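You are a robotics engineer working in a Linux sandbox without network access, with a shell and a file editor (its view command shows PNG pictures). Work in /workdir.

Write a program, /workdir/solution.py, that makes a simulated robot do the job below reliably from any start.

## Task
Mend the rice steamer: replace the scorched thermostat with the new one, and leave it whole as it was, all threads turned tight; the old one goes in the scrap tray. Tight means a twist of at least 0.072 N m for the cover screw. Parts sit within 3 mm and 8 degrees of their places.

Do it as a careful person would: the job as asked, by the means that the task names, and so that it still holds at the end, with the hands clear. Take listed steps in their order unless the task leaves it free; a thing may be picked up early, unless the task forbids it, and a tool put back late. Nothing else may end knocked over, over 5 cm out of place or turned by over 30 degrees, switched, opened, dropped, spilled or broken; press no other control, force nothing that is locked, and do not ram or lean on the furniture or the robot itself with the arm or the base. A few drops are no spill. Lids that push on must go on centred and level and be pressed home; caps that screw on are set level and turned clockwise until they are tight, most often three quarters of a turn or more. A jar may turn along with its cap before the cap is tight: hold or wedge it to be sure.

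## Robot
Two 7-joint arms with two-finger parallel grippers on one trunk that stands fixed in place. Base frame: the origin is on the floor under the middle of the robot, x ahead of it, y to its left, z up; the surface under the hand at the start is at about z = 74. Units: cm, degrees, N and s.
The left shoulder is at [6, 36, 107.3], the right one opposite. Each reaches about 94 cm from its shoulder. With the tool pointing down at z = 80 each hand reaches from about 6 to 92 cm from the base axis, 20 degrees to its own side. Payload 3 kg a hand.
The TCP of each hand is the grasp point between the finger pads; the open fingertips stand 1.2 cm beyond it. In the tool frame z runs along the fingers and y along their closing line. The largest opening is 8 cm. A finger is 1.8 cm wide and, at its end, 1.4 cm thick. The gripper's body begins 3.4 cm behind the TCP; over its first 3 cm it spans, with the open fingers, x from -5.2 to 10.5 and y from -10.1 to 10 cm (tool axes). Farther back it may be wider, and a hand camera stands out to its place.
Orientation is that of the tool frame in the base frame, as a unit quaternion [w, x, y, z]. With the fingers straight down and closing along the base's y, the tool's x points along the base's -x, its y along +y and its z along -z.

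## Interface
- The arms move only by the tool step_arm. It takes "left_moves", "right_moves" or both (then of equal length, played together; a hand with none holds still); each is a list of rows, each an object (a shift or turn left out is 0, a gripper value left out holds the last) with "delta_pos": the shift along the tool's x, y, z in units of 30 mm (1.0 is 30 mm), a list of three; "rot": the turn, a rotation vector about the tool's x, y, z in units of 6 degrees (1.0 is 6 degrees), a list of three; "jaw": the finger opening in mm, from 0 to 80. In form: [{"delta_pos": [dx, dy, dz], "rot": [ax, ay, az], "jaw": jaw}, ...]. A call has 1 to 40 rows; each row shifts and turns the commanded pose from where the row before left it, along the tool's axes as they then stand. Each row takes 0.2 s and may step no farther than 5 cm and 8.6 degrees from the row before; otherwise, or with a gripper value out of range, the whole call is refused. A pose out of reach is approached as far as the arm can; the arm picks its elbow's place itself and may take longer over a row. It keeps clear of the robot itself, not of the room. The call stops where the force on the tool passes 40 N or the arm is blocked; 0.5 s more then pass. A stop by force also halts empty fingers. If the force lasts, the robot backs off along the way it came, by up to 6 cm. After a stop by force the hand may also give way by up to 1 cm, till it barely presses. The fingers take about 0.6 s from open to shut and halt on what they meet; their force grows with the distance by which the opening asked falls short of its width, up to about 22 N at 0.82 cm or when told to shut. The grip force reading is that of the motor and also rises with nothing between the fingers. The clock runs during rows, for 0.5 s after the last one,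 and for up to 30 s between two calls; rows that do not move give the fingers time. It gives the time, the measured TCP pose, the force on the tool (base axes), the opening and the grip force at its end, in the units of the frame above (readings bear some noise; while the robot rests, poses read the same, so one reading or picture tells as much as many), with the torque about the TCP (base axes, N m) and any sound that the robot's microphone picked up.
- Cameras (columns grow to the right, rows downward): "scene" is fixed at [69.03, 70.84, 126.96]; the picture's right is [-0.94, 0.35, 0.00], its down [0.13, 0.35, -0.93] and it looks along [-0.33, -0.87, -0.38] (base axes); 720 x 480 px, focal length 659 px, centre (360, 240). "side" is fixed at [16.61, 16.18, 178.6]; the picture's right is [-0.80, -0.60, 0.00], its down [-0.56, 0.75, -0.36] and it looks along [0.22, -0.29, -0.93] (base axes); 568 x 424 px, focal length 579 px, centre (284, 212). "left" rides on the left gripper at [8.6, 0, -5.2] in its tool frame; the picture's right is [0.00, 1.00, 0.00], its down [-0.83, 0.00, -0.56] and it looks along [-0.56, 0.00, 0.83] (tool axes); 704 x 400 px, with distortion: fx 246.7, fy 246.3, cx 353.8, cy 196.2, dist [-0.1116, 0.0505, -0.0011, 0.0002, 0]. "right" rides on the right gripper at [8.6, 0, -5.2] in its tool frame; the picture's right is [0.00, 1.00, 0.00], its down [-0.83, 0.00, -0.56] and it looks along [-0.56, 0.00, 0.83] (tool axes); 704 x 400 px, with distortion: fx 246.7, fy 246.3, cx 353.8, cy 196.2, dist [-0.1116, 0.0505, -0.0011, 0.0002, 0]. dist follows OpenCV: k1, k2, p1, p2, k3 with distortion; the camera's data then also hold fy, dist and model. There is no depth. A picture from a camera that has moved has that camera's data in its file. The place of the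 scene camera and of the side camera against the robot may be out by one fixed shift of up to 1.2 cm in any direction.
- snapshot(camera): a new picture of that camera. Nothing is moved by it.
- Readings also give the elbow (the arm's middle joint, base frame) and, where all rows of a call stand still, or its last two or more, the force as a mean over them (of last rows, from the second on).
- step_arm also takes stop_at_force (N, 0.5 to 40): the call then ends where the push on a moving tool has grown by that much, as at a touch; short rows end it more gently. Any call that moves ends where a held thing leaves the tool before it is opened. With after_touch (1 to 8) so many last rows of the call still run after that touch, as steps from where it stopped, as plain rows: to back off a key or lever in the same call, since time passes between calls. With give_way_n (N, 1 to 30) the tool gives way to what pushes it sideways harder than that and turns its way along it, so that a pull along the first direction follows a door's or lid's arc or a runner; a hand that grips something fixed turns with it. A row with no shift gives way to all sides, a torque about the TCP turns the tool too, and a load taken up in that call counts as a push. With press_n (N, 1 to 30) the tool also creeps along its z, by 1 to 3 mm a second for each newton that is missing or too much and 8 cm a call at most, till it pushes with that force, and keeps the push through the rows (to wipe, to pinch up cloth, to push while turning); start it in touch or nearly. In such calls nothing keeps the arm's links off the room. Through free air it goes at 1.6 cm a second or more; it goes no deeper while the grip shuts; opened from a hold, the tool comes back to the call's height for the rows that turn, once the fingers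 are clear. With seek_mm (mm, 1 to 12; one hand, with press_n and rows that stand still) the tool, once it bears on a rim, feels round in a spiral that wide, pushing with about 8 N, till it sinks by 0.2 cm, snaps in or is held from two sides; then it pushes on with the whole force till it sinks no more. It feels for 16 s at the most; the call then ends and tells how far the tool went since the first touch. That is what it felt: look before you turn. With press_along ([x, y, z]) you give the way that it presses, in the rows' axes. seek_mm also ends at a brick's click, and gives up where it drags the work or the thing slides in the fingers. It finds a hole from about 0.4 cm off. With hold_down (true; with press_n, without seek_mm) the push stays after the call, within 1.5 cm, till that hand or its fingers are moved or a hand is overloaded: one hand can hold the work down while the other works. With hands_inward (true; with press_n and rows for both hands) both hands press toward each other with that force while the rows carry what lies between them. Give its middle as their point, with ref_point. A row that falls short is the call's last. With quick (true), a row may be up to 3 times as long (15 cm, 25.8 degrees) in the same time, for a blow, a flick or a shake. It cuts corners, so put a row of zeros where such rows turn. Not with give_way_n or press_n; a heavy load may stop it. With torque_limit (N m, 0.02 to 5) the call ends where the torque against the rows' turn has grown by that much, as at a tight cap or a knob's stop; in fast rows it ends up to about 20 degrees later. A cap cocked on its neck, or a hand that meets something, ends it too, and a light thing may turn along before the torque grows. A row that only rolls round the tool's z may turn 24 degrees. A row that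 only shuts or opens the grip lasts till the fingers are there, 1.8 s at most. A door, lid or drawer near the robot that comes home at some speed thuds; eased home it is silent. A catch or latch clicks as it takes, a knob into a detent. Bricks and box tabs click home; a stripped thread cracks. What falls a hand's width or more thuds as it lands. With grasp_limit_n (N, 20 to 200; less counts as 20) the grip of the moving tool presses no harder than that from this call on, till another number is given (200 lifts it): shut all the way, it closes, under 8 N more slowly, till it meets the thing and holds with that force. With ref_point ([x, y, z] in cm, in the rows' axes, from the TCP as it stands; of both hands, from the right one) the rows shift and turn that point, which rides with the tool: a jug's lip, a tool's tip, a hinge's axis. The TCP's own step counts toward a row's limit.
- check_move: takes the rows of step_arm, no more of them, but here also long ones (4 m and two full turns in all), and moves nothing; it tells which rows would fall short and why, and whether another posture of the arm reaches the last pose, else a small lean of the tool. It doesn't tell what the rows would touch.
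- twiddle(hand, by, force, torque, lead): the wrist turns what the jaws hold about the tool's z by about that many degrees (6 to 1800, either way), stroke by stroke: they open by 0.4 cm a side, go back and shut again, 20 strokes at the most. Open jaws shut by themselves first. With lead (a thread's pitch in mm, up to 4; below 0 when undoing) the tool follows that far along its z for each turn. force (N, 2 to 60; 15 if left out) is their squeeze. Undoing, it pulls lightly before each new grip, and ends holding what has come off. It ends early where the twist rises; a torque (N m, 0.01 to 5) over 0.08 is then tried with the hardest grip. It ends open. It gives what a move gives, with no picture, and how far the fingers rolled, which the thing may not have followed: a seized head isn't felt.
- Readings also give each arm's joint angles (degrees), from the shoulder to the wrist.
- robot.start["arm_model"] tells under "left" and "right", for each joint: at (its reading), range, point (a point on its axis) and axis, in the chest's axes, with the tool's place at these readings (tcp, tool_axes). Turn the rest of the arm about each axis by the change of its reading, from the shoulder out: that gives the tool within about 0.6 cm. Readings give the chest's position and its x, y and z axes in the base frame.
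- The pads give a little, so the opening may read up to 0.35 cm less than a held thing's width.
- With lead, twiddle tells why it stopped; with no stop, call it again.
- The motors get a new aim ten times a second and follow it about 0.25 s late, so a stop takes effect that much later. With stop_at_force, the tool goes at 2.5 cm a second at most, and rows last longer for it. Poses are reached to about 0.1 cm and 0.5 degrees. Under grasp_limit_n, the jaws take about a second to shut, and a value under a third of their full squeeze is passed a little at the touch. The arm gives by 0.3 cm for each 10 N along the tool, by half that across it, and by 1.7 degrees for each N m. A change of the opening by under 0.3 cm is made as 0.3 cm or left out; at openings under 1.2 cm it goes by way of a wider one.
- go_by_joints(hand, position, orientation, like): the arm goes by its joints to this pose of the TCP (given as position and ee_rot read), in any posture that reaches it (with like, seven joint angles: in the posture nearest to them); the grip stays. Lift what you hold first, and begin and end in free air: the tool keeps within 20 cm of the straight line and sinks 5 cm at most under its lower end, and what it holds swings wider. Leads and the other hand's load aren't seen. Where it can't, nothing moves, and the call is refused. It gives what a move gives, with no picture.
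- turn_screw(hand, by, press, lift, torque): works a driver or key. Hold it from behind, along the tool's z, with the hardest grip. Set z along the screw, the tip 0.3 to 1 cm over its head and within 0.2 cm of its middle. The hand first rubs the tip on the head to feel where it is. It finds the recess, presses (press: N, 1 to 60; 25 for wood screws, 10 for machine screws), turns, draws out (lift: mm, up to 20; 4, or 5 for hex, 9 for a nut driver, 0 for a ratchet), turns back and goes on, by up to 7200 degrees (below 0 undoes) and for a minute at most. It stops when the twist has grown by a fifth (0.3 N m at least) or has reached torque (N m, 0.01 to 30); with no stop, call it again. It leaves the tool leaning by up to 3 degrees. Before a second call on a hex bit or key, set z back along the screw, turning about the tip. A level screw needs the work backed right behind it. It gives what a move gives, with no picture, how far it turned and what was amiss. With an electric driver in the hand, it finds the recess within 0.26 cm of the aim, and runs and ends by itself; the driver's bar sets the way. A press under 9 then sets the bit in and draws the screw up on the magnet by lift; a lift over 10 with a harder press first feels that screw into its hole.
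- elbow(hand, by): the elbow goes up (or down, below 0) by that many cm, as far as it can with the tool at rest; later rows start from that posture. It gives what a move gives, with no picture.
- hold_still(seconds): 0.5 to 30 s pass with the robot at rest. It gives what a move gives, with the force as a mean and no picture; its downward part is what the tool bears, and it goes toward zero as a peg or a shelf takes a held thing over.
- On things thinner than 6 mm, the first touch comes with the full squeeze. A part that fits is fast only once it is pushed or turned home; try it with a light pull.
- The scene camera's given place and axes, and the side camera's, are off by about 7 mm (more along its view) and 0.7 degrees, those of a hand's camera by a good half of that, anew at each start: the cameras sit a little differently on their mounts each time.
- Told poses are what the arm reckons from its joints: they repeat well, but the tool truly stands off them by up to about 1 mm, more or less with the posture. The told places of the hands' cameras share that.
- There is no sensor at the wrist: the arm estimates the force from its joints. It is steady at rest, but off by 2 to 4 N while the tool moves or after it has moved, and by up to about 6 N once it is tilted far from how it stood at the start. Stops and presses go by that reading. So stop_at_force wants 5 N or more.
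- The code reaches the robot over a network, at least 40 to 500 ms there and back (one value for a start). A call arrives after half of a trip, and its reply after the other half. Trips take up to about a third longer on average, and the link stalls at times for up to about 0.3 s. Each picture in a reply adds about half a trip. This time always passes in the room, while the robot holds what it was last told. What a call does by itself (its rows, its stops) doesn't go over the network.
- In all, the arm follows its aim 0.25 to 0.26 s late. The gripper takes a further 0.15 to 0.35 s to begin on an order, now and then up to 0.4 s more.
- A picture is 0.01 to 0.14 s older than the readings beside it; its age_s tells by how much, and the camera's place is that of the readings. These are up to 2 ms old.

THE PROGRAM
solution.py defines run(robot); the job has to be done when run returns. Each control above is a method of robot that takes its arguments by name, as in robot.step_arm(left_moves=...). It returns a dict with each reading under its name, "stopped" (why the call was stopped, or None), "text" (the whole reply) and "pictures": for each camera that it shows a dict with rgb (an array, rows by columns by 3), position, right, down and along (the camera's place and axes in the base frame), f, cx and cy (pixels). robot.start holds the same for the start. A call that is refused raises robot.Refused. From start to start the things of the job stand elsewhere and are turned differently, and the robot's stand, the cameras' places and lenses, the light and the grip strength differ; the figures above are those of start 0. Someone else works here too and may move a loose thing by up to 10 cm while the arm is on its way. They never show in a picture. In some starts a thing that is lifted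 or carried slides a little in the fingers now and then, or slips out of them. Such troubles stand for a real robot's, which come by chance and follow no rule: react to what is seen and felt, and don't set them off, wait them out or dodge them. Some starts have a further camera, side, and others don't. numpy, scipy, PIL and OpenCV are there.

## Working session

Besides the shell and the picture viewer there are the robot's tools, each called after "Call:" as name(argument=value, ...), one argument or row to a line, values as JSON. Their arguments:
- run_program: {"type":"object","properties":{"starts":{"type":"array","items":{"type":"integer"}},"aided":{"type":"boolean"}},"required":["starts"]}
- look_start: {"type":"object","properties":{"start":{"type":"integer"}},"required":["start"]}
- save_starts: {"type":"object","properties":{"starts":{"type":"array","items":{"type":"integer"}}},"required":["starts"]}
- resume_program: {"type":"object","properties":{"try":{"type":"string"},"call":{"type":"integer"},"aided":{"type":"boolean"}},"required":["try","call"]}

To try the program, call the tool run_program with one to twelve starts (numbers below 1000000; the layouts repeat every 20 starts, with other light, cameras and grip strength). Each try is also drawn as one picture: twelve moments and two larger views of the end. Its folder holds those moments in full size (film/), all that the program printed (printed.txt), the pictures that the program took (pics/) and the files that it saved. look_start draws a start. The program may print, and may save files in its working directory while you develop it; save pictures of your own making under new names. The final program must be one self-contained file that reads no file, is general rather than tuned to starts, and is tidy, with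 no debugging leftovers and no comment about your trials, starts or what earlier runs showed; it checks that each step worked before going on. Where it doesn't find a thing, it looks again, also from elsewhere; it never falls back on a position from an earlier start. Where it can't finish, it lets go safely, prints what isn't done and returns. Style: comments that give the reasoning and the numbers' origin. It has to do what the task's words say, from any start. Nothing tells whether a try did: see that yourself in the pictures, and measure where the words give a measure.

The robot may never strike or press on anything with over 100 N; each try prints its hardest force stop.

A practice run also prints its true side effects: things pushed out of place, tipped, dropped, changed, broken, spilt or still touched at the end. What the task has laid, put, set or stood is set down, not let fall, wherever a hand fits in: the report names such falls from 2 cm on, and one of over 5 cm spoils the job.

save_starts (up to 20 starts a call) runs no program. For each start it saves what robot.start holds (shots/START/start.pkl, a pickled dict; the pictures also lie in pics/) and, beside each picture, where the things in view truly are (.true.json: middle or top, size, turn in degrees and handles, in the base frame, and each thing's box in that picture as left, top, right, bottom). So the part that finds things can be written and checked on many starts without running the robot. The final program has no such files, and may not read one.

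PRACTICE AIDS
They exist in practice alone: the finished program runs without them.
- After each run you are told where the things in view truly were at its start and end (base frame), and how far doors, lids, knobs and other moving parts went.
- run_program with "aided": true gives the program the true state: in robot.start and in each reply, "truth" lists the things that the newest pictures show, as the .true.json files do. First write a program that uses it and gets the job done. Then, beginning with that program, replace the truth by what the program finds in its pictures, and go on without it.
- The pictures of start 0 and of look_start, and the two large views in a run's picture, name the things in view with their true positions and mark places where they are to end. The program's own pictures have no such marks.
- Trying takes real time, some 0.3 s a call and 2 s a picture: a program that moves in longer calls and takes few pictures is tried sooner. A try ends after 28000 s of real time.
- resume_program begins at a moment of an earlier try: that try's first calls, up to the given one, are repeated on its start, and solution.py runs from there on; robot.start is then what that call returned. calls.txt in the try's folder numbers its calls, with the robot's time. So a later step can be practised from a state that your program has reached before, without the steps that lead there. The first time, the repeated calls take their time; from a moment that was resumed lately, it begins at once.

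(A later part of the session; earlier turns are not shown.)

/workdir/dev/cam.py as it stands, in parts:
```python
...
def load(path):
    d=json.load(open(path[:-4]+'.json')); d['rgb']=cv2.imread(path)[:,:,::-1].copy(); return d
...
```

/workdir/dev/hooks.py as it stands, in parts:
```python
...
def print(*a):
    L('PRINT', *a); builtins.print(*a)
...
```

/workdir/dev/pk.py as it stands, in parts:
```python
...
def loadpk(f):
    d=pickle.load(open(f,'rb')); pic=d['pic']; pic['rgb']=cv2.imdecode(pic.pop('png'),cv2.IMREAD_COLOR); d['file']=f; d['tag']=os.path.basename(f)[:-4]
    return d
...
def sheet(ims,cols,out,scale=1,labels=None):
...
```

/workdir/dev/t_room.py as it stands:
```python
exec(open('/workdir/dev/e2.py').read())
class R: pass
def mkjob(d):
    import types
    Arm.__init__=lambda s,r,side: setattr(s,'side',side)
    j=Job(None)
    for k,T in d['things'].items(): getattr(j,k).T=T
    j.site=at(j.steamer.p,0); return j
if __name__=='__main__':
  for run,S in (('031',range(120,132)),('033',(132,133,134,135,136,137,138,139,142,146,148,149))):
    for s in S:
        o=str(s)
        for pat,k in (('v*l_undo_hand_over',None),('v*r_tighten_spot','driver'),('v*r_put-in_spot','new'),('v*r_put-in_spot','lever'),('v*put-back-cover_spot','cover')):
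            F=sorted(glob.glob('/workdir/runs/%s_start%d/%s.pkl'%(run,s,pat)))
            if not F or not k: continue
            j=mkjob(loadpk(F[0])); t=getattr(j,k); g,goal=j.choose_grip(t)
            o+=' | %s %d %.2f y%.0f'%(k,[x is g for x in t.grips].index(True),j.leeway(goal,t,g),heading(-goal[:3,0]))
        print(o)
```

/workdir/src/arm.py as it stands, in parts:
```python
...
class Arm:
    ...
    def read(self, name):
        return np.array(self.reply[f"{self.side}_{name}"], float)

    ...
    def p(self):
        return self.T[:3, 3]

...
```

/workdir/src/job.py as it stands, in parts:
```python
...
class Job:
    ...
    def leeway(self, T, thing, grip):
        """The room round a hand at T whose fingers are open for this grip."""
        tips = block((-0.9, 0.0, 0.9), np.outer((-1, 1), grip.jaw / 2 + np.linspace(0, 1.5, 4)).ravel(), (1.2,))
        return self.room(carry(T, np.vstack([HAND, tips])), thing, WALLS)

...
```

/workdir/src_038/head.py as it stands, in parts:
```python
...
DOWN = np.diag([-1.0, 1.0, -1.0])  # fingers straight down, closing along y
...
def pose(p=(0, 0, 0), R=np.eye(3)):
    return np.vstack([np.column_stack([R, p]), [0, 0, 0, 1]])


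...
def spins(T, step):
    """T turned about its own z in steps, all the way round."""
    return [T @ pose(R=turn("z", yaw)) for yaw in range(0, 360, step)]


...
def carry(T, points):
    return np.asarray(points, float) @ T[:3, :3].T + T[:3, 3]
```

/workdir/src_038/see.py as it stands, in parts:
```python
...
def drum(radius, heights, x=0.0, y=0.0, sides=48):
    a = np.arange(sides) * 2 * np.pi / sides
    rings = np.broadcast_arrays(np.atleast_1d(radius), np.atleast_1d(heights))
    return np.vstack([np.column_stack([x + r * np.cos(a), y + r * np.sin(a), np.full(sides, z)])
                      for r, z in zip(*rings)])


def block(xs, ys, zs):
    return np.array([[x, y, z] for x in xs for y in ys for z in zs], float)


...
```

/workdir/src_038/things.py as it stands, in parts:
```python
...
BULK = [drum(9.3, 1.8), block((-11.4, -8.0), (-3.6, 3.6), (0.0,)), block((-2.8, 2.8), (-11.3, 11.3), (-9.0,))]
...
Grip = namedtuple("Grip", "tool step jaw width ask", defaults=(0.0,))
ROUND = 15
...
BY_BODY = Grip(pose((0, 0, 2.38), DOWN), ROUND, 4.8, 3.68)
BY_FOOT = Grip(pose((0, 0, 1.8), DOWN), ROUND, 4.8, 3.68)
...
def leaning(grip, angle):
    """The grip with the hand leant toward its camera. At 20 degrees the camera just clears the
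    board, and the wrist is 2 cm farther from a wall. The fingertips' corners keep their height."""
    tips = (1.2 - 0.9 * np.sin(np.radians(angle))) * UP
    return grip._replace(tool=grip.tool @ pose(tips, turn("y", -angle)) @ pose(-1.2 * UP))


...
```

```bash
cd /workdir; python3 dev/brief.py 040 | grep -v UNWIND | cut -c1-200; for s in 153 162 165; do echo == $s; awk '/STEP put_in/{f=1} f' runs/040_start$s/log.txt | sed -e 's/E\[[^]]*\]//; s/F \[[^]]*\]//' | cut -c1-220 | head -16; done
```

```text
== 040_start146 [' 1388 END elbow -0.01']
  MOVED   127   SPOT screwdriver [41.53  0.46  0.72] y-90.6 l7.0 moved 14.83 [0.12, 0.14, 0.14, 0.14, 0.12, 0.12, 0.13
  MOVED   127   SPOT scrap tray [ 47.67 -11.93   0.  ] y-90.1 l0.0 moved 8.88 [0.0, 0.0, 0.0, 0.0, 0.0, 0.0, 0.0, 1.0,
  MOVED   127   SPOT new thermostat [69.34 -6.44  0.  ] y0.0 l0.0 moved 14.68 [0.1, 0.0, 0.04, 0.01, 0.1, 0.93, 0.12, 
  MOVED   721   SPOT new thermostat [62.64 -0.25  0.  ] y0.0 l0.0 moved 9.12 [0.01, 0.02, 0.0, 0.02, 0.02, 1.0, 0.03, 
     760 PRINT Trying again: the new thermostat first had to be moved into the open.
  q cover 0.80 f_calibr 0.84 cover re 0.92 screwdri 0.67 scrap tr 0.76 new ther 0.71 f_hand_o 0.73 f_gauge_ 0.77 f_set_ti 0.64 lever 0.68 steamer 0.83 spring 0.84 old ther 0.63 f_seat 0.78 f_check_ 0.
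== 040_start152 [' 1269 END elbow -0.41']
  MOVED   117   SPOT screwdriver [41.6  -9.65  0.74] y-90.5 l7.0 moved 14.74 [0.2, 0.14, 0.19, 0.17, 0.13, 0.16, 0.17,
  MOVED   117   SPOT scrap tray [ 47.7  -21.98   0.  ] y-89.8 l0.0 moved 8.88 [0.0, 0.0, 0.0, 0.0, 0.0, 0.0, 0.0, 0.96
  MOVED   117   SPOT new thermostat [ 65.96 -15.61   0.  ] y0.0 l0.0 moved 11.33 [0.1, 0.04, 0.02, 0.03, 0.1, 0.94, 0.
  q cover 0.93 f_calibr 0.82 cover re 0.94 screwdri 0.70 scrap tr 0.63 new ther 0.94 f_hand_o 0.74 f_gauge_ 0.81 f_set_ti 0.68 lever 0.69 steamer 0.84 spring 0.88 old ther 0.62 f_seat 0.79 f_check_ 0.
== 040_start153 ['  740 END elbow -0.3']
  MOVED   665   SPOT new thermostat [64.95 -5.69  0.  ] y0.0 l0.0 moved 7.65 [0.03, 0.03, 0.03, 0.05, 0.05, 0.08, 0.07
  MOVED   675   SPOT new thermostat [65.47 -3.96  0.  ] y0.0 l0.0 moved 1.80 [0.1, 0.11, 0.09, 0.14, 0.13, 0.89, 0.14,
     684 PRINT Trying again: the right hand was stopped on its way.
     691 PRINT Trying again: the right hand was stopped on its way.
     697 PRINT Trying again: the right hand was stopped on its way.
     704 PRINT Trying again: the right hand was stopped on its way.
     710 PRINT Trying again: the right hand was stopped on its way.
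     717 PRINT Stopped: the right hand was stopped on its way. Not done: seat the new thermostat; put back the spring; put back the lever; put back the cover; tighten the fi
  q cover 0.50 f_calibr 0.84 cover re 0.88 screwdri 0.71 scrap tr 0.66 new ther 0.87 f_hand_o 0.69 f_gauge_ 0.73 f_set_ti 0.58 lever 0.72 steamer 0.80 spring 0.80 old ther 0.68
== 040_start155 [' 1302 END elbow -0.3']
  q cover 0.94 f_calibr 0.81 cover re 0.87 screwdri 0.68 scrap tr 0.61 new ther 0.92 f_hand_o 0.73 f_gauge_ 0.85 f_set_ti 0.71 lever 0.73 steamer 0.78 spring 0.85 old ther 0.64 f_seat 0.83 f_check_ 0.
== 040_start157 [' 1414 END elbow -0.89']
  MOVED   125   SPOT screwdriver [36.62 -4.79  0.74] y-90.8 l7.0 moved 14.83 [0.17, 0.16, 0.32, 0.15, 0.14, 0.16, 0.14
  MOVED   125   SPOT scrap tray [ 42.7  -17.23   0.  ] y-90.1 l0.0 moved 8.97 [0.03, 0.01, 0.03, 0.03, 0.03, 0.01, 0.0
  MOVED   125   SPOT new thermostat [ 56.14 -13.04   0.  ] y0.0 l0.0 moved 6.53 [0.02, 0.02, 0.02, 0.02, 0.05, 1.0, 0.
  q cover 0.92 f_calibr 0.83 cover re 0.94 screwdri 0.63 scrap tr 0.80 new ther 0.99 f_hand_o 0.68 f_gauge_ 0.87 f_set_ti 0.74 lever 0.78 steamer 0.83 spring 0.84 old ther 0.65 f_seat 0.78 f_check_ 0.
== 040_start159 [' 1422 END elbow -0.0']
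  MOVED   130   SPOT screwdriver [31.75  0.45  0.73] y-90.3 l7.0 moved 14.71 [0.2, 0.16, 0.23, 0.15, 0.16, 0.21, 0.03,
  MOVED   130   SPOT scrap tray [ 37.82 -11.9    0.  ] y-90.1 l0.0 moved 8.91 [0.0, 0.0, 0.0, 0.0, 0.0, 0.0, 0.0, 1.0,
  MOVED   130   SPOT new thermostat [55.77 -6.25  0.  ] y0.0 l0.0 moved 10.98 [0.09, 0.01, 0.1, 0.09, 0.1, 0.84, 0.3, 
     443     l stroke/enter/set_tip n5 [47.83  5.71 22.63] y127.1 F [0.1 0.3 1.9] Tz -0.03 gap 3.09 J[21  2 15] J7 -196.1 E[ 14  31 139]  screw [47.9, 21.1, 90.3] y159.0 t0 
  q cover 0.94 f_calibr 0.85 cover re 0.95 screwdri 0.67 scrap tr 0.59 new ther 0.84 f_hand_o 0.76 f_gauge_ 0.80 f_set_ti 0.70 lever 0.72 steamer 0.80 spring 0.85 old ther 0.61 f_seat 0.84 f_check_ 0.
== 040_start160 [' 1466 END elbow -0.79']
  MOVED   133   SPOT screwdriver [31.63 -4.63  0.74] y-91.2 l7.0 moved 14.80 [0.15, 0.16, 0.21, 0.17, 0.14, 0.15, 0.05
  MOVED   133   SPOT scrap tray [ 37.76 -16.97   0.  ] y-90.1 l0.0 moved 8.87 [0.0, 0.02, 0.0, 0.0, 0.0, 0.0, 0.0, 1.0
  MOVED   133   SPOT new thermostat [ 55.24 -11.56   0.  ] y0.0 l0.0 moved 10.49 [0.1, 0.09, 0.11, 0.11, 0.13, 0.97, 0
  q cover 0.93 f_calibr 0.85 cover re 0.96 screwdri 0.67 scrap tr 0.71 new ther 0.97 f_hand_o 0.74 f_gauge_ 0.80 f_set_ti 0.70 lever 0.69 steamer 0.85 spring 0.87 old ther 0.70 f_seat 0.80 f_check_ 0.
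== 040_start161 [' 1186 END elbow -0.3']
  q cover 0.95 f_calibr 0.38 cover re 0.94 screwdri 0.67 scrap tr 0.69 new ther 0.98 f_hand_o 0.74 f_gauge_ 0.84 f_set_ti 0.68 lever 0.74 steamer 0.82 spring 0.84 old ther 0.61 f_seat 0.85 f_check_ 0.
== 040_start162 ['  752 END elbow -8.79']
  MOVED   727   SPOT new thermostat [56.37  2.68  0.  ] y0.0 l0.0 moved 8.11 [0.02, 0.03, 0.02, 0.01, 0.02, 1.0, 0.03,
     727 PRINT Stopped: there is no room for a hand at the new thermostat. Not done: seat the new thermostat; put back the spring; put back the lever; put back the cover; ti
  q cover 0.95 f_calibr 0.82 cover re 0.91 screwdri 0.65 scrap tr 0.74 new ther 0.98 f_hand_o 0.74 f_gauge_ 0.84 f_set_ti 0.69 lever 0.74 steamer 0.85 spring 0.85 old ther 0.59
== 040_start163 [' 1718 END elbow -0.21']
  MOVED   134   SPOT screwdriver [41.81 -9.6   0.72] y-90.7 l7.0 moved 14.81 [0.12, 0.12, 0.16, 0.14, 0.12, 0.15, 0.12
  MOVED   134   SPOT scrap tray [ 47.92 -21.95   0.  ] y-90.0 l0.0 moved 8.87 [0.0, 0.0, 0.0, 0.0, 0.0, 0.0, 0.0, 1.0,
  MOVED   134   SPOT new thermostat [ 66.28 -14.9    0.  ] y0.0 l0.0 moved 11.48 [0.06, 0.01, 0.07, 0.07, 0.07, 1.0, 0
    1252 PRINT Trying again: the tip has slid off the screw.
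  q cover 0.89 f_calibr 0.82 cover re 0.88 screwdri 0.70 scrap tr 0.59 new ther 1.00 f_hand_o 0.71 f_gauge_ 0.83 f_set_ti 0.65 lever 0.69 steamer 0.84 spring 0.87 old ther 0.61 f_seat 0.76 f_check_ 0.
== 040_start164 [' 1453 END elbow -1.99']
  MOVED   130   SPOT screwdriver [41.71  0.42  0.73] y-90.2 l7.0 moved 14.74 [0.14, 0.15, 0.23, 0.15, 0.15, 0.14, 0.15
  MOVED   130   SPOT scrap tray [ 47.8  -11.92   0.  ] y90.1 l0.0 moved 8.91 [0.0, 0.0, 0.0, 0.0, 0.0, 0.0, 0.0, 0.98,
  MOVED   130   SPOT new thermostat [69.01 -6.87  0.  ] y0.0 l0.0 moved 14.23 [0.03, 0.03, 0.07, 0.04, 0.03, 0.93, 0.3
    1441     r set_aside/set_down/touch n10 [41.61  2.35  1.28] y89.8 F [ 0.5 -0.1  2.9] Tz -0.07 gap 0.55 J[35 30 10] J7 -45.3 E[ 24 -22 131]   STOP in row 4 the force on t
  q cover 0.71 f_calibr 0.82 cover re 0.88 screwdri 0.70 scrap tr 0.56 new ther 0.89 f_hand_o 0.72 f_gauge_ 0.81 f_set_ti 0.67 lever 0.75 steamer 0.81 spring 0.88 old ther 0.61 f_seat 0.87 f_check_ 0.
== 040_start165 ['  664 END elbow -2.9']
  MOVED   642   SPOT new thermostat [62.5  -4.28  0.  ] y0.0 l0.0 moved 8.28 [0.05, 0.06, 0.09, 0.08, 0.08, 0.11, 0.13
     642 PRINT Stopped: there is no room for a hand at the new thermostat. Not done: seat the new thermostat; put back the spring; put back the lever; put back the cover; ti
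  q cover 0.95 f_calibr 0.85 cover re 0.90 screwdri 0.70 scrap tr 0.81 new ther 0.85 f_hand_o 0.73 f_gauge_ 0.85 f_set_ti 0.74 lever 0.70 steamer 0.85 spring 0.85 old ther 0.67
== 153
  658 STEP put_in ['new thermostat'] floors 75.21 75.22
  660     r put_in/pick/jaws n2 [ 47.92 -17.09   8.3 ] y-0.1  Tz 0.16 gap 4.77 J[16 12  8] J7 28.4     
  662     r pick/hover/travel n7 [ 47.91 -17.04  21.95] y-14.9  Tz 0.17 gap 4.77 J[14 -7 10] J7 38.4     
  664     r hover/travel/move n6 [ 62.87 -13.1   21.99] y-14.9  Tz 0.01 gap 4.77 J[13 17  9] J7 39.1     
  665     r hover/travel/move n6 [ 62.86 -12.99   7.81] y-14.9  Tz 0.09 gap 4.77 J[15 32  7] J7 40.9     
  665    LOOK v055_r_put-in_spot drift 0.031
  665   SPOT new thermostat [64.95 -5.69  0.  ] y0.0 l0.0 moved 7.65 [0.03, 0.03, 0.03, 0.05, 0.05, 0.08, 0.07, 0.87, 0.09, 0.25, 0.06] 0.2s new th [65.5, -3.9, 77.1] y126.0 t0
  669     r pick/hover/travel n13 [ 62.8  -13.01  22.01] y135.0  Tz 0.06 gap 4.77 J[-4 19 27] J7 -105.7     
  672     r hover/travel/move n4 [64.99 -5.7  22.06] y134.9  Tz 0.03 gap 4.77 J[ 4 28 27] J7 -98.7     
  673    UNWIND right [  3.7  27.9  27.3  98.  -14.8  57.6 -98.7] [  17.9   25.7   10.6   98.2   -5.3   56.6 -104.5] [64.98 -5.66 22.06] None
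  675     r hover/travel/move n6 [64.95 -5.68  7.91] y134.9  Tz 0.1 gap 4.77 J[18 38 10] J7 -102.4     
  675    LOOK v056_r_put-in_spot drift 0.191
  675   SPOT new thermostat [65.47 -3.96  0.  ] y0.0 l0.0 moved 1.80 [0.1, 0.11, 0.09, 0.14, 0.13, 0.89, 0.14, 0.42, 0.31, 0.09, 0.1] 0.2s new th [65.5, -3.9, 77.1] y126.0 t0
  677     r pick/hover/travel n4 [65.5  -4.01  7.88] y134.9  Tz 0.08 gap 4.77 J[20 40 10] J7 -101.5     
  677    LOOK v057_r_put-in_spot drift 0.198
  677   SPOT new thermostat [65.47 -3.97  0.  ] y0.0 l0.0 moved 0.00 [0.96] 0.0s new th [65.5, -3.9, 77.1] y126.0 t0
== 162
  719 STEP put_in ['new thermostat'] floors 75.21 75.19
  721     r put_in/pick/jaws n2 [ 38.02 -12.13   8.29] y0.2  Tz -0.06 gap 4.83 J[38  5 -2] J7 36.0     
  723     r pick/hover/travel n7 [ 38.04 -12.05  22.05] y-15.1  Tz -0.06 gap 4.83 J[ 35 -17   2] J7 51.4     
  725     r hover/travel/move n8 [57.29 -5.43 21.97] y-14.9  Tz -0.02 gap 4.83 J[31 15  0] J7 45.8     
  727     r hover/travel/move n6 [57.25 -5.33  7.87] y-14.9  Tz 0.02 gap 4.83 J[33 29 -2] J7 44.9     
  727    LOOK v063_r_put-in_spot drift 0.042
  727   SPOT new thermostat [56.37  2.68  0.  ] y0.0 l0.0 moved 8.11 [0.02, 0.03, 0.02, 0.01, 0.02, 1.0, 0.03, 0.05, 0.05, 0.05, 0.05] 0.2s new th [56.2, 3.2, 77.2] y94.0 t0
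  727 PRINT Stopped: there is no room for a hand at the new thermostat. Not done: seat the new thermostat; put back the spring; put back the lever; put back the cover; tighten the first screw; tighten the second screw; p
  730     r make_way/park/travel n8 [57.4  -5.43 27.07] y-15.1  Tz -0.09 gap 4.83 J[33 11 -2] J7 45.1     
  732     r park/travel/move n9 [ 54.94 -31.02  28.09] y-14.8  Tz -0.1 gap 4.83 J[ 19  -7 -13] J7 22.4     
  734     l set_aside/set_down/travel n4 [55.09 43.99 28.02] y0.1  Tz -0.04 gap 2.35 J[  2  -6 -11] J7 -8.1   spring [55.2, 44.0, 102.5] y-90.0 t0  
  736     l set_down/travel/move n7 [36.84 39.46 22.04] y0.1  Tz 0.11 gap 2.35 J[  0 -36  -7] J7 -2.0   spring [36.9, 39.5, 96.5] y-90.0 t0  
  738     l set_down/travel/move n7 [36.85 39.3   3.84] y-0.3  Tz 0.17 gap 2.35 J[ 2  7 -4] J7 -16.5   spring [36.9, 39.3, 78.3] y-90.0 t0  
  742     l set_aside/set_down/touch n22 [36.9  39.33  1.35] y-0.0  Tz 0.19 gap 2.35 J[-4 14  3] J7 -17.9   spring [36.9, 39.3, 75.8] y-90.0 t0 STOP in row 1 the force on the tool changed by as much as was asked; the com
  743     l set_aside/set_down/touch n10 [36.9  39.33  1.35] y-0.0  Tz 0.13 gap 2.35 J[-4 14  3] J7 -17.9   spring [36.9, 39.3, 75.8] y-90.0 t0 STOP in row 2 the force on the tool changed by as much as was asked; the com
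  744     l set_down/release/jaws n2 [36.9  39.33  1.35] y-0.0  Tz 0.13 gap 4.15 J[-4 14  3] J7 -17.9     
== 165
  635 STEP put_in ['new thermostat'] floors 75.21 75.19
  636     r put_in/pick/jaws n2 [ 43.13 -16.83   8.31] y0.1  Tz 0.05 gap 4.77 J[20  7  7] J7 29.1     
  638     r pick/hover/travel n7 [ 43.2  -16.81  22.03] y-14.9  Tz 0.08 gap 4.77 J[ 18 -14   9] J7 39.6     
  640     r hover/travel/move n7 [ 59.24 -11.87  22.01] y-14.8  Tz 0.08 gap 4.77 J[16 13  8] J7 41.2     
  642     r hover/travel/move n6 [ 59.26 -11.95   7.87] y-15.4  Tz 0.15 gap 4.77 J[18 28  6] J7 43.9     
  642    LOOK v056_r_put-in_spot drift 0.034
  642   SPOT new thermostat [62.5  -4.28  0.  ] y0.0 l0.0 moved 8.28 [0.05, 0.06, 0.09, 0.08, 0.08, 0.11, 0.13, 0.12, 0.24, 0.85, 0.11] 0.2s new th [62.4, -4.3, 77.1] y-17.0 t0
  642 PRINT Stopped: there is no room for a hand at the new thermostat. Not done: seat the new thermostat; put back the spring; put back the lever; put back the cover; tighten the first screw; tighten the second screw; p
  645     r make_way/park/travel n8 [ 59.35 -11.97  27.09] y-15.4  Tz 0.04 gap 4.77 J[16  9  8] J7 40.9     
  647     r park/travel/move n7 [ 54.97 -31.07  27.87] y-15.3  Tz 0.04 gap 4.77 J[ 6 -7 -1] J7 21.0     
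  648     l set_aside/set_down/travel n4 [55.22 44.   27.94] y0.1  Tz -0.05 gap 2.38 J[-1 -6 -8] J7 -8.4   spring [55.3, 44.0, 102.3] y-90.0 t0  
  650     l set_down/travel/move n7 [41.82 34.61 22.  ] y0.1  Tz 0.02 gap 2.38 J[  3 -25  -1] J7 2.8   spring [41.9, 34.6, 96.4] y-90.0 t0  
  652     l set_down/travel/move n7 [41.81 34.52  3.95] y-0.0  Tz -0.02 gap 2.38 J[ 3 10 -1] J7 1.8   spring [41.9, 34.5, 78.3] y-90.0 t0  
  656     l set_aside/set_down/touch n23 [41.83 34.5   1.37] y-0.0  Tz 0.04 gap 2.38 J[ 3 17  0] J7 1.6   spring [41.9, 34.5, 75.8] y-90.0 t0 STOP in row 1 the force on the tool changed by as much as was asked; the comma
  657     l set_aside/set_down/touch n10 [41.84 34.5   1.35] y-0.0  Tz 0.04 gap 2.38 J[ 3 17  0] J7 1.6   spring [41.9, 34.5, 75.8] y-90.0 t0 STOP in row 2 the force on the tool changed by as much as was asked; the comma
  658     l set_down/release/jaws n2 [41.85 34.5   1.35] y-0.0  Tz 0.05 gap 4.19 J[ 3 17  0] J7 1.6     
```

```bash
cd /workdir && awk '$1>=677 && $1<=700' runs/040_start153/log.txt | sed -e 's/E\[[^]]*\]//' | cut -c1-250 | head -14; echo; awk '$1>=721 && $1<=762' runs/040_start146/log.txt | sed -e 's/E\[[^]]*\]//' | cut -c1-200 | head -32; python3 - <<'E'
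import json,glob
for s in range(20):
    T={}
    for f in glob.glob('/workdir/shots/%d/pics/*.true.json'%s):
        d=json.load(open(f)); d=d if isinstance(d,list) else d.get('things',d)
        for t in d: T[t['name']]=t
    c=[t for n,t in T.items() if 'cover' in n and 'bottom' in n][0]; l=[t for n,t in T.items() if 'leaflet' in n]
    if s==0: print(list(T)); print(l)
    if l: l=l[0]; print(s,[round(a-b,1) for a,b in zip(l['centre'],c['centre'])][:2],l['centre'][2],l['size'],l['yaw'],l.get('tilt'))
E
```

```text
  677     r pick/hover/travel n4 [65.5  -4.01  7.88] y134.9 F [ 0.2 -2.8 -1.6] Tz 0.08 gap 4.77 J[20 40 10] J7 -101.5     
  677    LOOK v057_r_put-in_spot drift 0.198
  677   SPOT new thermostat [65.47 -3.97  0.  ] y0.0 l0.0 moved 0.00 [0.96] 0.0s new th [65.5, -3.9, 77.1] y126.0 t0
  679     r lift/grasp/move n3 [65.52 -3.99  4.9 ] y135.3 F [ 1.8 -4.5  2.5] Tz 0.14 gap 4.77 J[20 44  9] J7 -101.3     
  680     r grasp/settle/move n3 [65.47 -4.02  4.86] y134.8 F [ 0.9 -3.2  0.3] Tz 0.14 gap 4.77 J[20 44  9] J7 -100.7     
  682     r lift/grasp/move n7 [65.43 -4.02  4.42] y134.7 F [ 2.4 -1.4 -1.4] Tz -0.01 gap 4.77 J[20 44  9] J7 -100.7    STOP in row 3 the force on the tool changed by as much as was asked; the commanded  
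  683     r lift/grasp/jaws n2 [65.47 -4.02  4.46] y135.0 F [ 1.3 -1.8 -1.6] Tz 0.12 gap 4.77 J[20 44  9] J7 -100.6     
  684     r lift/grasp/move n4 [65.52 -3.97  7.86] y134.8 F [ 2.  -1.8 -3.3] Tz -0.01 gap 4.77 J[19 40 10] J7 -100.9     
  684 PRINT Trying again: the right hand was stopped on its way.
  685     r put_in/pick/jaws n2 [65.52 -3.96  7.86] y134.8 F [ 2.  -1.6 -3.2] Tz -0.01 gap 4.77 J[19 40 10] J7 -100.9     
  687     r pick/hover/travel n4 [65.47 -3.98  7.9 ] y134.7 F [ 3.1 -2.1 -3.7] Tz -0.05 gap 4.77 J[19 40 10] J7 -100.8     
  687    LOOK v058_r_put-in_spot drift 0.211
  687   SPOT new thermostat [65.45 -3.96  0.  ] y0.0 l0.0 moved 0.02 [0.97] 0.0s new th [65.5, -3.9, 77.1] y126.0 t0
  688     r lift/grasp/move n3 [65.42 -3.97  7.3 ] y135.1 F [ 2.  -1.5 -1.1] Tz 0.09 gap 4.77 J[19 41 10] J7 -101.4    STOP in row 1 the force on the tool changed by as much as was asked; the commanded  

  721     r hover/travel/move n6 [69.29 -6.48  7.88] y0.2 F [-0.8 -1.1  0.5] Tz 0.0 gap 4.77 J[24 43  2] J7 25.9     
  721    LOOK v055_r_put-in_spot drift 0.034
  721   SPOT new thermostat [62.64 -0.25  0.  ] y0.0 l0.0 moved 9.12 [0.01, 0.02, 0.0, 0.02, 0.02, 1.0, 0.03, 0.04, 0.04, 0.05, 0.09] 0.2s new th [62.8, -0.3, 77.1] y-108.0 t0
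  724     r pick/hover/travel n12 [69.37 -6.48 22.  ] y119.6 F [-0.1 -1.2 -1. ] Tz -0.22 gap 4.77 J[ 8 34 22] J7 -87.1     
  727     r hover/travel/move n5 [62.74 -0.5  21.98] y120.0 F [ 0.  -1.3  0.4] Tz -0.31 gap 4.77 J[ 6 29 28] J7 -87.3     
  729    UNWIND right [  5.7  29.3  28.1  97.1  -3.7  56.3 -87.3] [ 24.4  26.6   6.1  96.9   9.   56.8 -95. ] [62.76 -0.5  22.  ] None
  731     r hover/travel/move n6 [62.73 -0.44  7.38] y120.0 F [0.7 0.4 0.7] Tz -0.09 gap 4.77 J[24 40  7] J7 -96.5     
  731    LOOK v056_r_put-in_spot drift 0.194
  731   SPOT new thermostat [62.6  -0.27  0.  ] y0.0 l0.0 moved 0.04 [0.88] 0.0s new th [62.8, -0.3, 77.1] y-108.0 t0
  732     r put_in/pick/jaws n2 [62.73 -0.45  7.4 ] y120.0 F [0.7 0.4 0.7] Tz -0.1 gap 4.77 J[24 40  7] J7 -96.5     
  735     r lift/grasp/move n4 [62.8  -0.89  4.42] y105.1 F [ 0.6 -1.2 -1.1] Tz 0.04 gap 4.77 J[27 42  4] J7 -85.6     
  737     r lift/grasp/move n8 [62.6  -0.47  1.97] y105.2 F [-0.7 -0.4  0.1] Tz 0.07 gap 4.77 J[27 45  4] J7 -85.5     
  738     r grasp/settle/move n3 [62.64 -0.48  1.89] y105.2 F [-0.6 -0.3 -0.1] Tz 0.08 gap 4.77 J[27 45  4] J7 -85.6     
  740     r grasp/close/jaws n2 [62.66 -0.48  1.91] y105.2 F [-0.6  0.  -0.2] Tz 0.02 gap 3.76 J[27 45  4] J7 -85.6     
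  741     r grasp/close/jaws n2 [62.65 -0.48  1.91] y105.2 F [-0.6 -0.1 -0.1] Tz 0.02 gap 3.65 J[27 45  4] J7 -85.6     
  742     r lift/grasp/close n1 [62.65 -0.48  1.91] y105.2 F [-0.7 -0.3 -0.3] Tz 0.02 gap 3.65 J[27 45  4] J7 -85.6     
  744     r put_in/pick/lift n5 [62.66 -0.46  2.68] y105.2 F [-0.3 -0.7 -1. ] Tz -0.1 gap 3.65 J[27 44  4] J7 -85.4   new th [62.6, -0.3, 77.9] y-109.0 t0  
  746     r pick/lift/move n5 [62.63 -0.46  4.93] y105.2 F [-0.2 -0.8 -0.4] Tz -0.34 gap 3.65 J[27 42  4] J7 -84.8   new th [62.6, -0.3, 80.2] y-109.0 t0  
  748     r set_aside/set_down/travel n8 [62.65 -0.49 22.  ] y104.6 F [ 0.2 -1.3 -1.4] Tz -0.01 gap 3.65 J[28 25  3] J7 -80.9   new th [62.6, -0.4, 97.3] y-109.0 t0  
  750     r set_down/travel/move n5 [ 60.73 -10.66  22.02] y105.3 F [-0.3 -0.2 -0.8] Tz -0.11 gap 3.65 J[21 15  1] J7 -90.4   new th [60.7, -10.5, 97.3] y-108.0 t0  
  752     r set_down/travel/move n7 [ 60.63 -10.56   4.45] y104.8 F [-0.5 -1.  -0.8] Tz -0.19 gap 3.65 J[21 34  3] J7 -96.2   new th [60.6, -10.4, 79.7] y-109.0 t0  
  756     r set_aside/set_down/touch n23 [ 60.66 -10.68   1.9 ] y104.9 F [ 1.1 -0.4 -0.5] Tz 0.05 gap 3.65 J[21 37  3] J7 -96.9   new th [60.6, -10.5, 77.2] y-109.0 t0 STOP in row 1 the force on the t
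  757     r set_aside/set_down/touch n10 [ 60.66 -10.68   1.9 ] y104.9 F [ 1.1 -0.7 -0.1] Tz 0.06 gap 3.65 J[21 37  3] J7 -96.9   new th [60.6, -10.6, 77.2] y-109.0 t0 STOP in row 3 the force on the t
  759     r set_down/release/jaws n2 [ 60.66 -10.69   1.9 ] y104.8 F [ 0.3 -0.7 -0.2] Tz -0.02 gap 4.75 J[21 37  3] J7 -96.5     
  760     r set_down/release/move n5 [ 60.9  -11.56   7.29] y104.8 F [ 0.3 -0.7  0. ] Tz -0.15 gap 4.75 J[20 30  2] J7 -95.5     
  760 PRINT Trying again: the new thermostat first had to be moved into the open.
  762     r put_in/pick/jaws n2 [ 60.91 -11.56   7.27] y104.8 F [ 0.4 -0.7  0.1] Tz -0.14 gap 4.75 J[20 30  2] J7 -95.5     
['new thermostat', 'rice steamer bottom cover', 'cover screw', 'scrap', 'upturned rice steamer', 'rice steamer job board', 'rice steamer leaflet', 'scrap tray', 'stubby screwdriver']
[{'name': 'rice steamer leaflet', 'centre': [75.2, -21.4, 87.3], 'size': [42.0, 19.3, 26.5], 'yaw': -86.0, 'tilt': 0, 'foot_top_z': [74.0, 100.5], 'box': [-591, 164, 248, 551]}]
0 [27.4, -29.9] 87.3 [42.0, 19.3, 26.5] -86.0 0
2 [31.8, -27.4] 87.3 [42.0, 19.3, 26.5] -99.0 0
3 [27.7, -27.5] 87.3 [42.0, 19.3, 26.5] -94.0 0
4 [26.2, -25.5] 87.3 [42.0, 19.3, 26.5] -92.0 0
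5 [32.9, -27.0] 87.3 [42.0, 19.3, 26.5] -82.0 0
6 [31.2, -29.0] 87.3 [42.0, 19.3, 26.5] -99.0 0
7 [31.3, -28.0] 87.3 [42.0, 19.3, 26.5] -88.0 0
8 [32.2, -27.4] 87.3 [42.0, 19.3, 26.5] -90.0 0
9 [31.5, -23.5] 87.3 [42.0, 19.3, 26.5] -105.0 0
10 [28.3, -22.5] 87.3 [42.0, 19.3, 26.5] -96.0 0
11 [27.2, -29.1] 87.3 [42.0, 19.3, 26.5] -86.0 0
13 [29.2, -28.6] 87.3 [42.0, 19.3, 26.5] -83.0 0
15 [32.1, -28.7] 87.3 [42.0, 19.3, 26.5] -102.0 0
16 [29.6, -26.2] 87.3 [42.0, 19.3, 26.5] -102.0 0
17 [26.6, -29.2] 87.3 [42.0, 19.3, 26.5] -94.0 0
19 [32.6, -22.2] 87.3 [42.0, 19.3, 26.5] -90.0 0
```

```bash
cd /workdir && for r in 026 029 031 033 038 040; do for d in runs/${r}_start*; do awk -v d=$d '/STEP (undo|fetch)/{f=1} f && /SPOT/ {match($0,/moved [0-9.]+/); m=substr($0,RSTART+6,RLENGTH-6); if (m+0>3) print d, substr($0,1,80)}' $d/log.txt; done; done | grep -v -E "038_start15[23579]" | sed 's/runs\///'
```

```text
029_start104   824   SPOT new thermostat [64.59 -0.19  0.  ] y0.0 l0.0 moved 8.12 [0.02, 0.02
033_start138   498   SPOT lever [ 59.7  -17.86   0.  ] y0.0 l0.0 moved 4.02 [0.0, 0.0, 0.0, 0
033_start146   589   SPOT lever [58.38 -6.69  0.  ] y1.0 l0.0 moved 4.28 [0.06, 0.0, 0.06, 0.
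033_start146   679   SPOT old thermostat [57.73 13.44 10.  ] y0.5 l0.0 moved 4.31 [0.12, 0.11
033_start148   611   SPOT new thermostat [62.3   3.03  0.  ] y0.0 l0.0 moved 9.43 [0.01, 0.03
040_start146   721   SPOT new thermostat [62.64 -0.25  0.  ] y0.0 l0.0 moved 9.12 [0.01, 0.02
040_start153   665   SPOT new thermostat [64.95 -5.69  0.  ] y0.0 l0.0 moved 7.65 [0.03, 0.03
040_start162   727   SPOT new thermostat [56.37  2.68  0.  ] y0.0 l0.0 moved 8.11 [0.02, 0.03
040_start165   642   SPOT new thermostat [62.5  -4.28  0.  ] y0.0 l0.0 moved 8.28 [0.05, 0.06
```

```bash
cd /workdir && ls runs/040_start153/film | head -20; cat dev/mont.py; cat dev/pk.py; ls shots/4/pics
```

```text
00_0s.png
01_24s.png
02_63s.png
03_93s.png
04_133s.png
05_167s.png
06_245s.png
07_308s.png
08_431s.png
09_534s.png
10_693s.png
11_740s.png
import sys,cv2,numpy as np,os
# usage: mont.py out cols scale rot files...
out,cols,sc,rot=sys.argv[1],int(sys.argv[2]),float(sys.argv[3]),int(sys.argv[4])
ims=[]
for f in sys.argv[5:]:
    im=cv2.imread(f)
    if rot: im=im[::-1,::-1].copy()
    im=cv2.resize(im,None,fx=sc,fy=sc,interpolation=cv2.INTER_CUBIC if sc>1 else cv2.INTER_AREA)
    cv2.putText(im,os.path.basename(f),(5,18),0,0.6,(0,0,255),2)
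    ims.append(im)
H=max(i.shape[0] for i in ims);W=max(i.shape[1] for i in ims)
ims=[cv2.copyMakeBorder(i,0,H-i.shape[0],0,W-i.shape[1],0) for i in ims]
while len(ims)%cols: ims.append(np.zeros_like(ims[0]))
cv2.imwrite(out,np.vstack([np.hstack(ims[i:i+cols]) for i in range(0,len(ims),cols)]))
import pickle, glob, cv2, numpy as np, os
def loadpk(f):
    d=pickle.load(open(f,'rb')); pic=d['pic']; pic['rgb']=cv2.imdecode(pic.pop('png'),cv2.IMREAD_COLOR); d['file']=f; d['tag']=os.path.basename(f)[:-4]
    return d
def views(start,pat,run='022'):
    return [loadpk(f) for f in sorted(glob.glob('/workdir/runs/%s_start%d/v*_%s.pkl'%(run,start,pat)))]
def tr(d,name):
    o=[t for t in d['truth'] or [] if name in t['name'] and 'centre' in t]
    return o[0] if o else None
def sheet(ims,cols,out,scale=1,labels=None):
    h=max(i.shape[0] for i in ims); w=max(i.shape[1] for i in ims); rows=-(-len(ims)//cols)
    M=np.zeros((rows*h,cols*w,3),np.uint8)
    for k,i in enumerate(ims):
        if i.ndim==2: i=np.dstack([i]*3)
        i=np.ascontiguousarray(np.clip(i,0,255).astype(np.uint8))
        if labels: cv2.putText(i,str(labels[k]),(4,14),0,0.45/scale if scale<1 else 0.45,(0,0,255),1)
        M[k//cols*h:k//cols*h+i.shape[0],k%cols*w:k%cols*w+i.shape[1]]=i
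    if scale!=1: M=cv2.resize(M,None,fx=scale,fy=scale,interpolation=cv2.INTER_AREA if scale<1 else cv2.INTER_CUBIC)
    cv2.imwrite(out,M[:,:,::-1])
000_left.json
000_left.png
000_left.true.json
000_right.json
000_right.png
000_right.true.json
000_scene.json
000_scene.png
000_scene.true.json
000_side.json
000_side.png
000_side.true.json
```

```bash
cd /workdir && python3 dev/mont.py pics/m.png 2 1 0 runs/040_start153/film/10_693s.png runs/040_start162/film/11_*.png shots/4/pics/000_right.png runs/040_start165/film/11_*.png; python3 -c "
import cv2; print(cv2.imread('/workdir/pics/m.png').shape)"
```

```text
(800, 1408, 3)
```

View /workdir/pics/m.png

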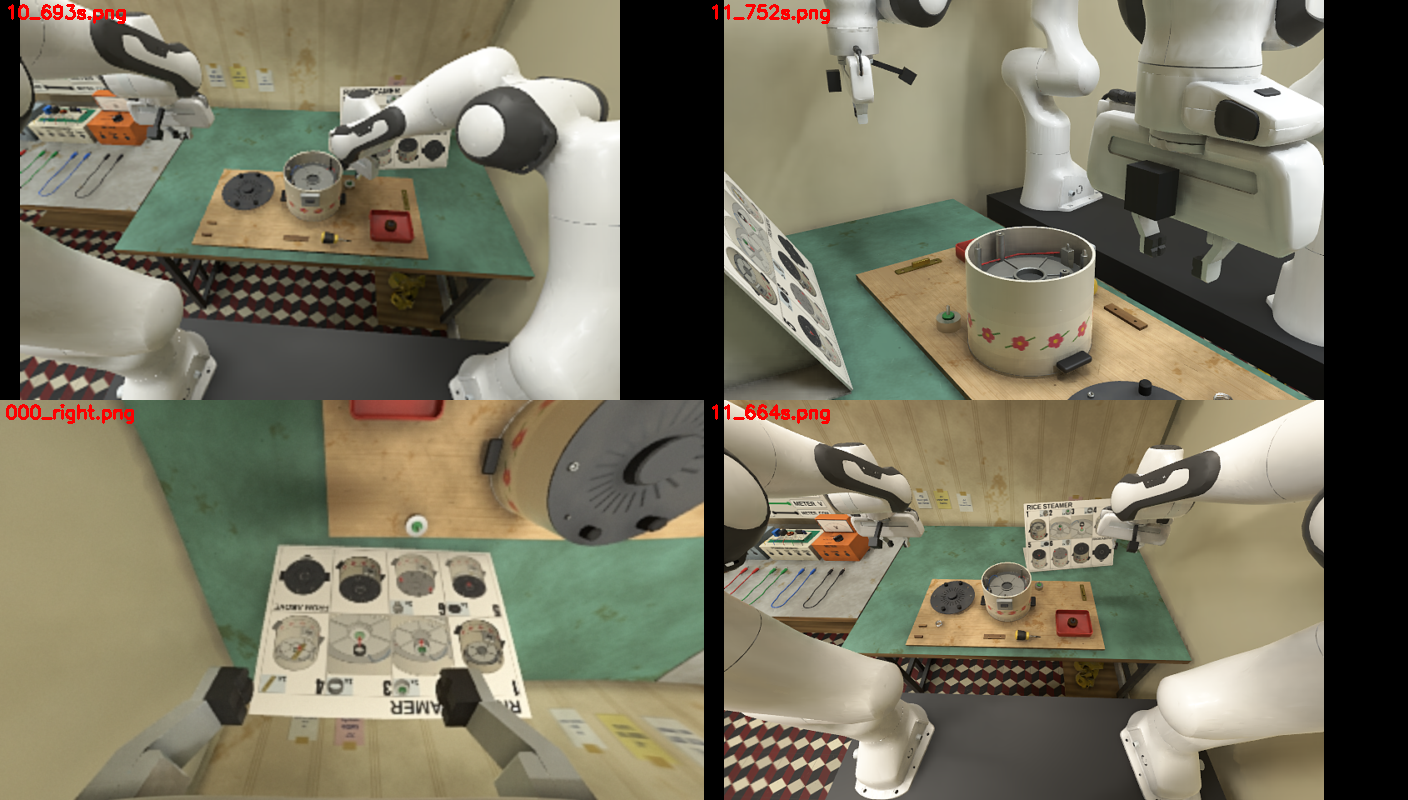

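```bash
cd /workdir && cat > dev/t_room5.py <<'E'
exec(open('/workdir/dev/t_room.py').read().split("if __name__")[0])
F=sorted(glob.glob('/workdir/runs/040_start165/v*r_put-in_spot.pkl'))
d=loadpk(F[0]); j=mkjob(d)
HAND = np.vstack([block((-2.3, 2.3), np.linspace(-10.1, 10.1, 9), (-3.4,)), block((-5.3,10.5), (-2.4,0,2.4), (-3.4,)), block((-5.3,7.0), (-2.4,0,2.4), (-8.0,)),
     block((-2.3, 2.3), np.linspace(-10.1, 10.1, 9), (-8,)), drum(4.7,-10,sides=12)])
def room(self, points, but, tray):
    clouds = [carry(self.steamer.T, cloud) for cloud in BULK] + [carry(self.tray.T, cloud) for cloud in tray]
    clouds += [carry(thing.T, thing.cloud) for thing in (self.cover, self.lever, self.old, self.new, self.driver) if thing is not but and thing.T is not None and thing.p[2] < 5.0]
    gaps = [np.min(self.site[0] + 16.6 + 0.5 * points[:, 2] - points[:, 0])*0.9]
    for cloud in clouds:
        hull, top = cv2.convexHull(cloud[:, :2].astype(np.float32)), cloud[:, 2].max()
        gaps += [max(-cv2.pointPolygonTest(hull, (x, y), True), z - top) for x, y, z in points]
    return min(gaps)
Job.room=room
BY_STEM=Grip(pose((0,0,3.5),DOWN),ROUND,2.4,0.55)
G={'a':BY_BODY,'b':leaning(BY_FOOT,10),'c':leaning(BY_FOOT,20),'d':BY_STEM,'e':leaning(BY_STEM,15),'f':leaning(BY_STEM,30)}
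xs=np.arange(0,12.1,1.5)
print('   ',''.join('%12.1f'%x for x in xs))
for y in np.arange(-4,-19,-1.5):
    o='%5.1f'%y
    for x in xs:
        if np.hypot(x,y)<11.4: o+=' '*12; continue
        T=pose(j.site+(x,y,0)); r={k:max(j.leeway(S@g.tool,j.new,g) for S in spins(T,10)) for k,g in G.items()}
        k=max('abc',key=r.get); m=max('def',key=r.get); o+=' %s%4.1f/%s%4.1f'%(k,r[k],m,r[m])
    print(o)
E
python3 dev/t_room5.py
```

```text
             0.0         1.5         3.0         4.5         6.0         7.5         9.0        10.5        12.0
 -4.0                                                                                                 a-2.2/d-2.1
 -5.5                                                                                     c-2.0/f-1.7 a-1.9/d-1.7
 -7.0                                                                         c-1.5/f-0.7 b-1.5/e-1.0 a-1.6/d-1.2
 -8.5                                                                         c-0.7/f-0.3 b-1.1/e-0.8 a-1.2/d-1.0
-10.0                                                 c-1.0/f 0.1 c-0.2/f 0.9 b-0.2/f 0.3 a-0.2/d-0.1 a-1.3/d-1.0
-11.5 c-1.2/f-0.6 c-1.1/f-0.4 c-0.8/f-0.1 c-0.4/f 0.3 c 0.3/f 1.1 c 0.7/f 1.2 b 0.3/f 0.8 a-0.2/d 0.3 a-0.1/d-0.1
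-13.0 c 0.3/f 0.9 c 0.4/f 0.9 c 0.6/f 1.2 c 1.1/f 1.6 c 1.4/f 2.2 c 1.1/f 2.2 a 1.0/d 1.2 a-0.2/f 0.6 a 0.2/d 0.8
-14.5 c 1.4/f 2.0 c 1.4/f 2.4 c 1.4/f 2.6 c 1.4/f 2.8 c 1.4/e 2.5 b 1.4/f 2.3 a 1.1/f 1.9 a 0.2/d 1.0 a 0.8/d 1.3
-16.0 c 1.4/e 2.3 c 1.4/f 2.8 c 1.5/f 2.8 c 1.7/f 3.3 c 2.0/f 2.8 a 1.7/f 2.4 a 1.1/f 1.9 a 0.8/f 1.3 a 2.0/d 2.1
-17.5 c 1.2/f 2.0 c 2.2/f 2.8 c 2.2/f 3.7 c 2.5/f 3.2 b 2.5/e 3.0 a 2.5/d 2.5 a 1.8/f 2.3 a 2.0/f 2.2 a 2.0/d 2.5
```

```bash
cd /workdir && cat > dev/t_hand2.py <<'E'
exec(open('/workdir/dev/e2.py').read())
ims=[]
for s in range(20):
    st=pickle.load(open('/workdir/shots/%d/start.pkl'%s,'rb'))
    for cam in ('scene',):
      if cam not in st['pictures']: continue
      p=st['pictures'][cam]
      for side in ('left','right'):
        T=pose(st[side+'_position'],Rotation.from_quat(np.roll(st[side+'_ee_rot'],-1)).as_matrix())
        C=pose(p['position'],np.column_stack([p[k] for k in ('right','down','along')]))
        loc=carry(inv(T),C[:3,3]); 
        def px(P):
            q=carry(inv(C)@T,P); return np.array([p['cx'],p['cy']])+p['f']*q[...,:2]/q[...,2:]
        c=px(np.array([1.,0,-5])); H,W=p['rgb'].shape[:2]
        if abs(loc[0])<0.35*abs(loc[1]) and 60<c[0]<W-60 and 60<c[1]<H-60:
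            k=norm(loc)/p['f']; sc=k*22; print(s,side,loc.round(),sc)
            im=cv2.resize(p['rgb'],None,fx=sc,fy=sc,interpolation=cv2.INTER_CUBIC)
            for x in range(-6,12):
                for z in range(-11,2):
                    u=(px(np.array([x,0,z],float))+0.5)*sc-0.5; cv2.circle(im,tuple(np.round(u).astype(int)),2 if x%5==0 and z%5==0 else 1,(255,0,0) if x%5==0 or z%5==0 else (0,255,0),-1)
            ims.append(cv2.getRectSubPix(im,(470,400),tuple((c*sc).tolist())))
sheet(ims[:6],3,'/workdir/pics/m.png')
E
python3 dev/t_hand2.py
```

```text
Traceback (most recent call last):
  File "/workdir/dev/t_hand2.py", line 22, in <module>
    sheet(ims[:6],3,'/workdir/pics/m.png')
    ~~~~~^^^^^^^^^^^^^^^^^^^^^^^^^^^^^^^^^
  File "/workdir/dev/pk.py", line 11, in sheet
    h=max(i.shape[0] for i in ims); w=max(i.shape[1] for i in ims); rows=-(-len(ims)//cols)
ValueError: max() iterable argument is empty
```

View /workdir/pics/m.png

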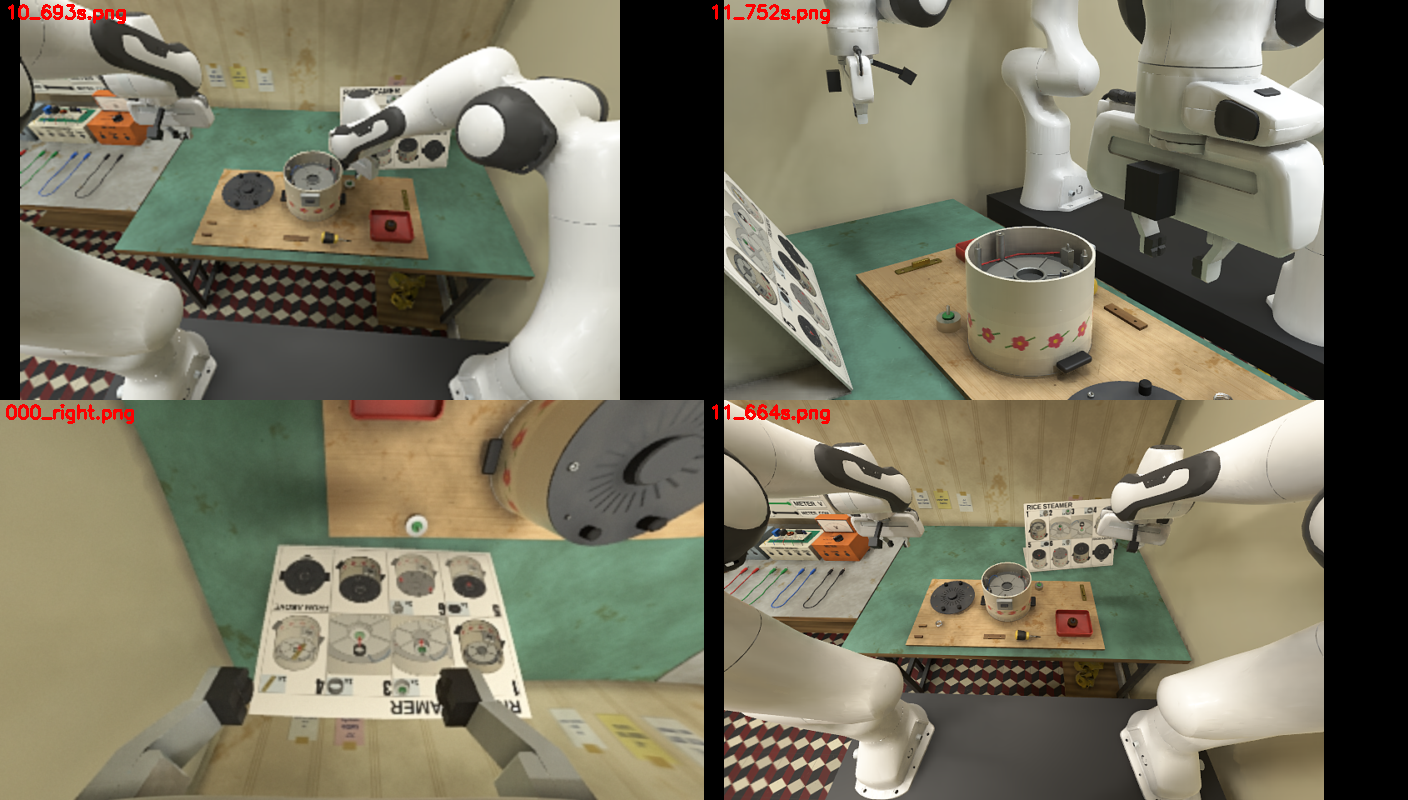

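```bash
cd /workdir && python3 - <<'E'
import cv2,glob,numpy as np
im=cv2.imread(glob.glob('runs/040_start162/film/11_*')[0]); print(im.shape)
a=cv2.resize(im[0:140,80:220],None,fx=5,fy=5,interpolation=cv2.INTER_CUBIC)
b=cv2.resize(im[20:300,320:600],None,fx=2.5,fy=2.5,interpolation=cv2.INTER_CUBIC)
cv2.imwrite('pics/m2.png',np.hstack([a,b]))
E
```

```text
(400, 640, 3)
```

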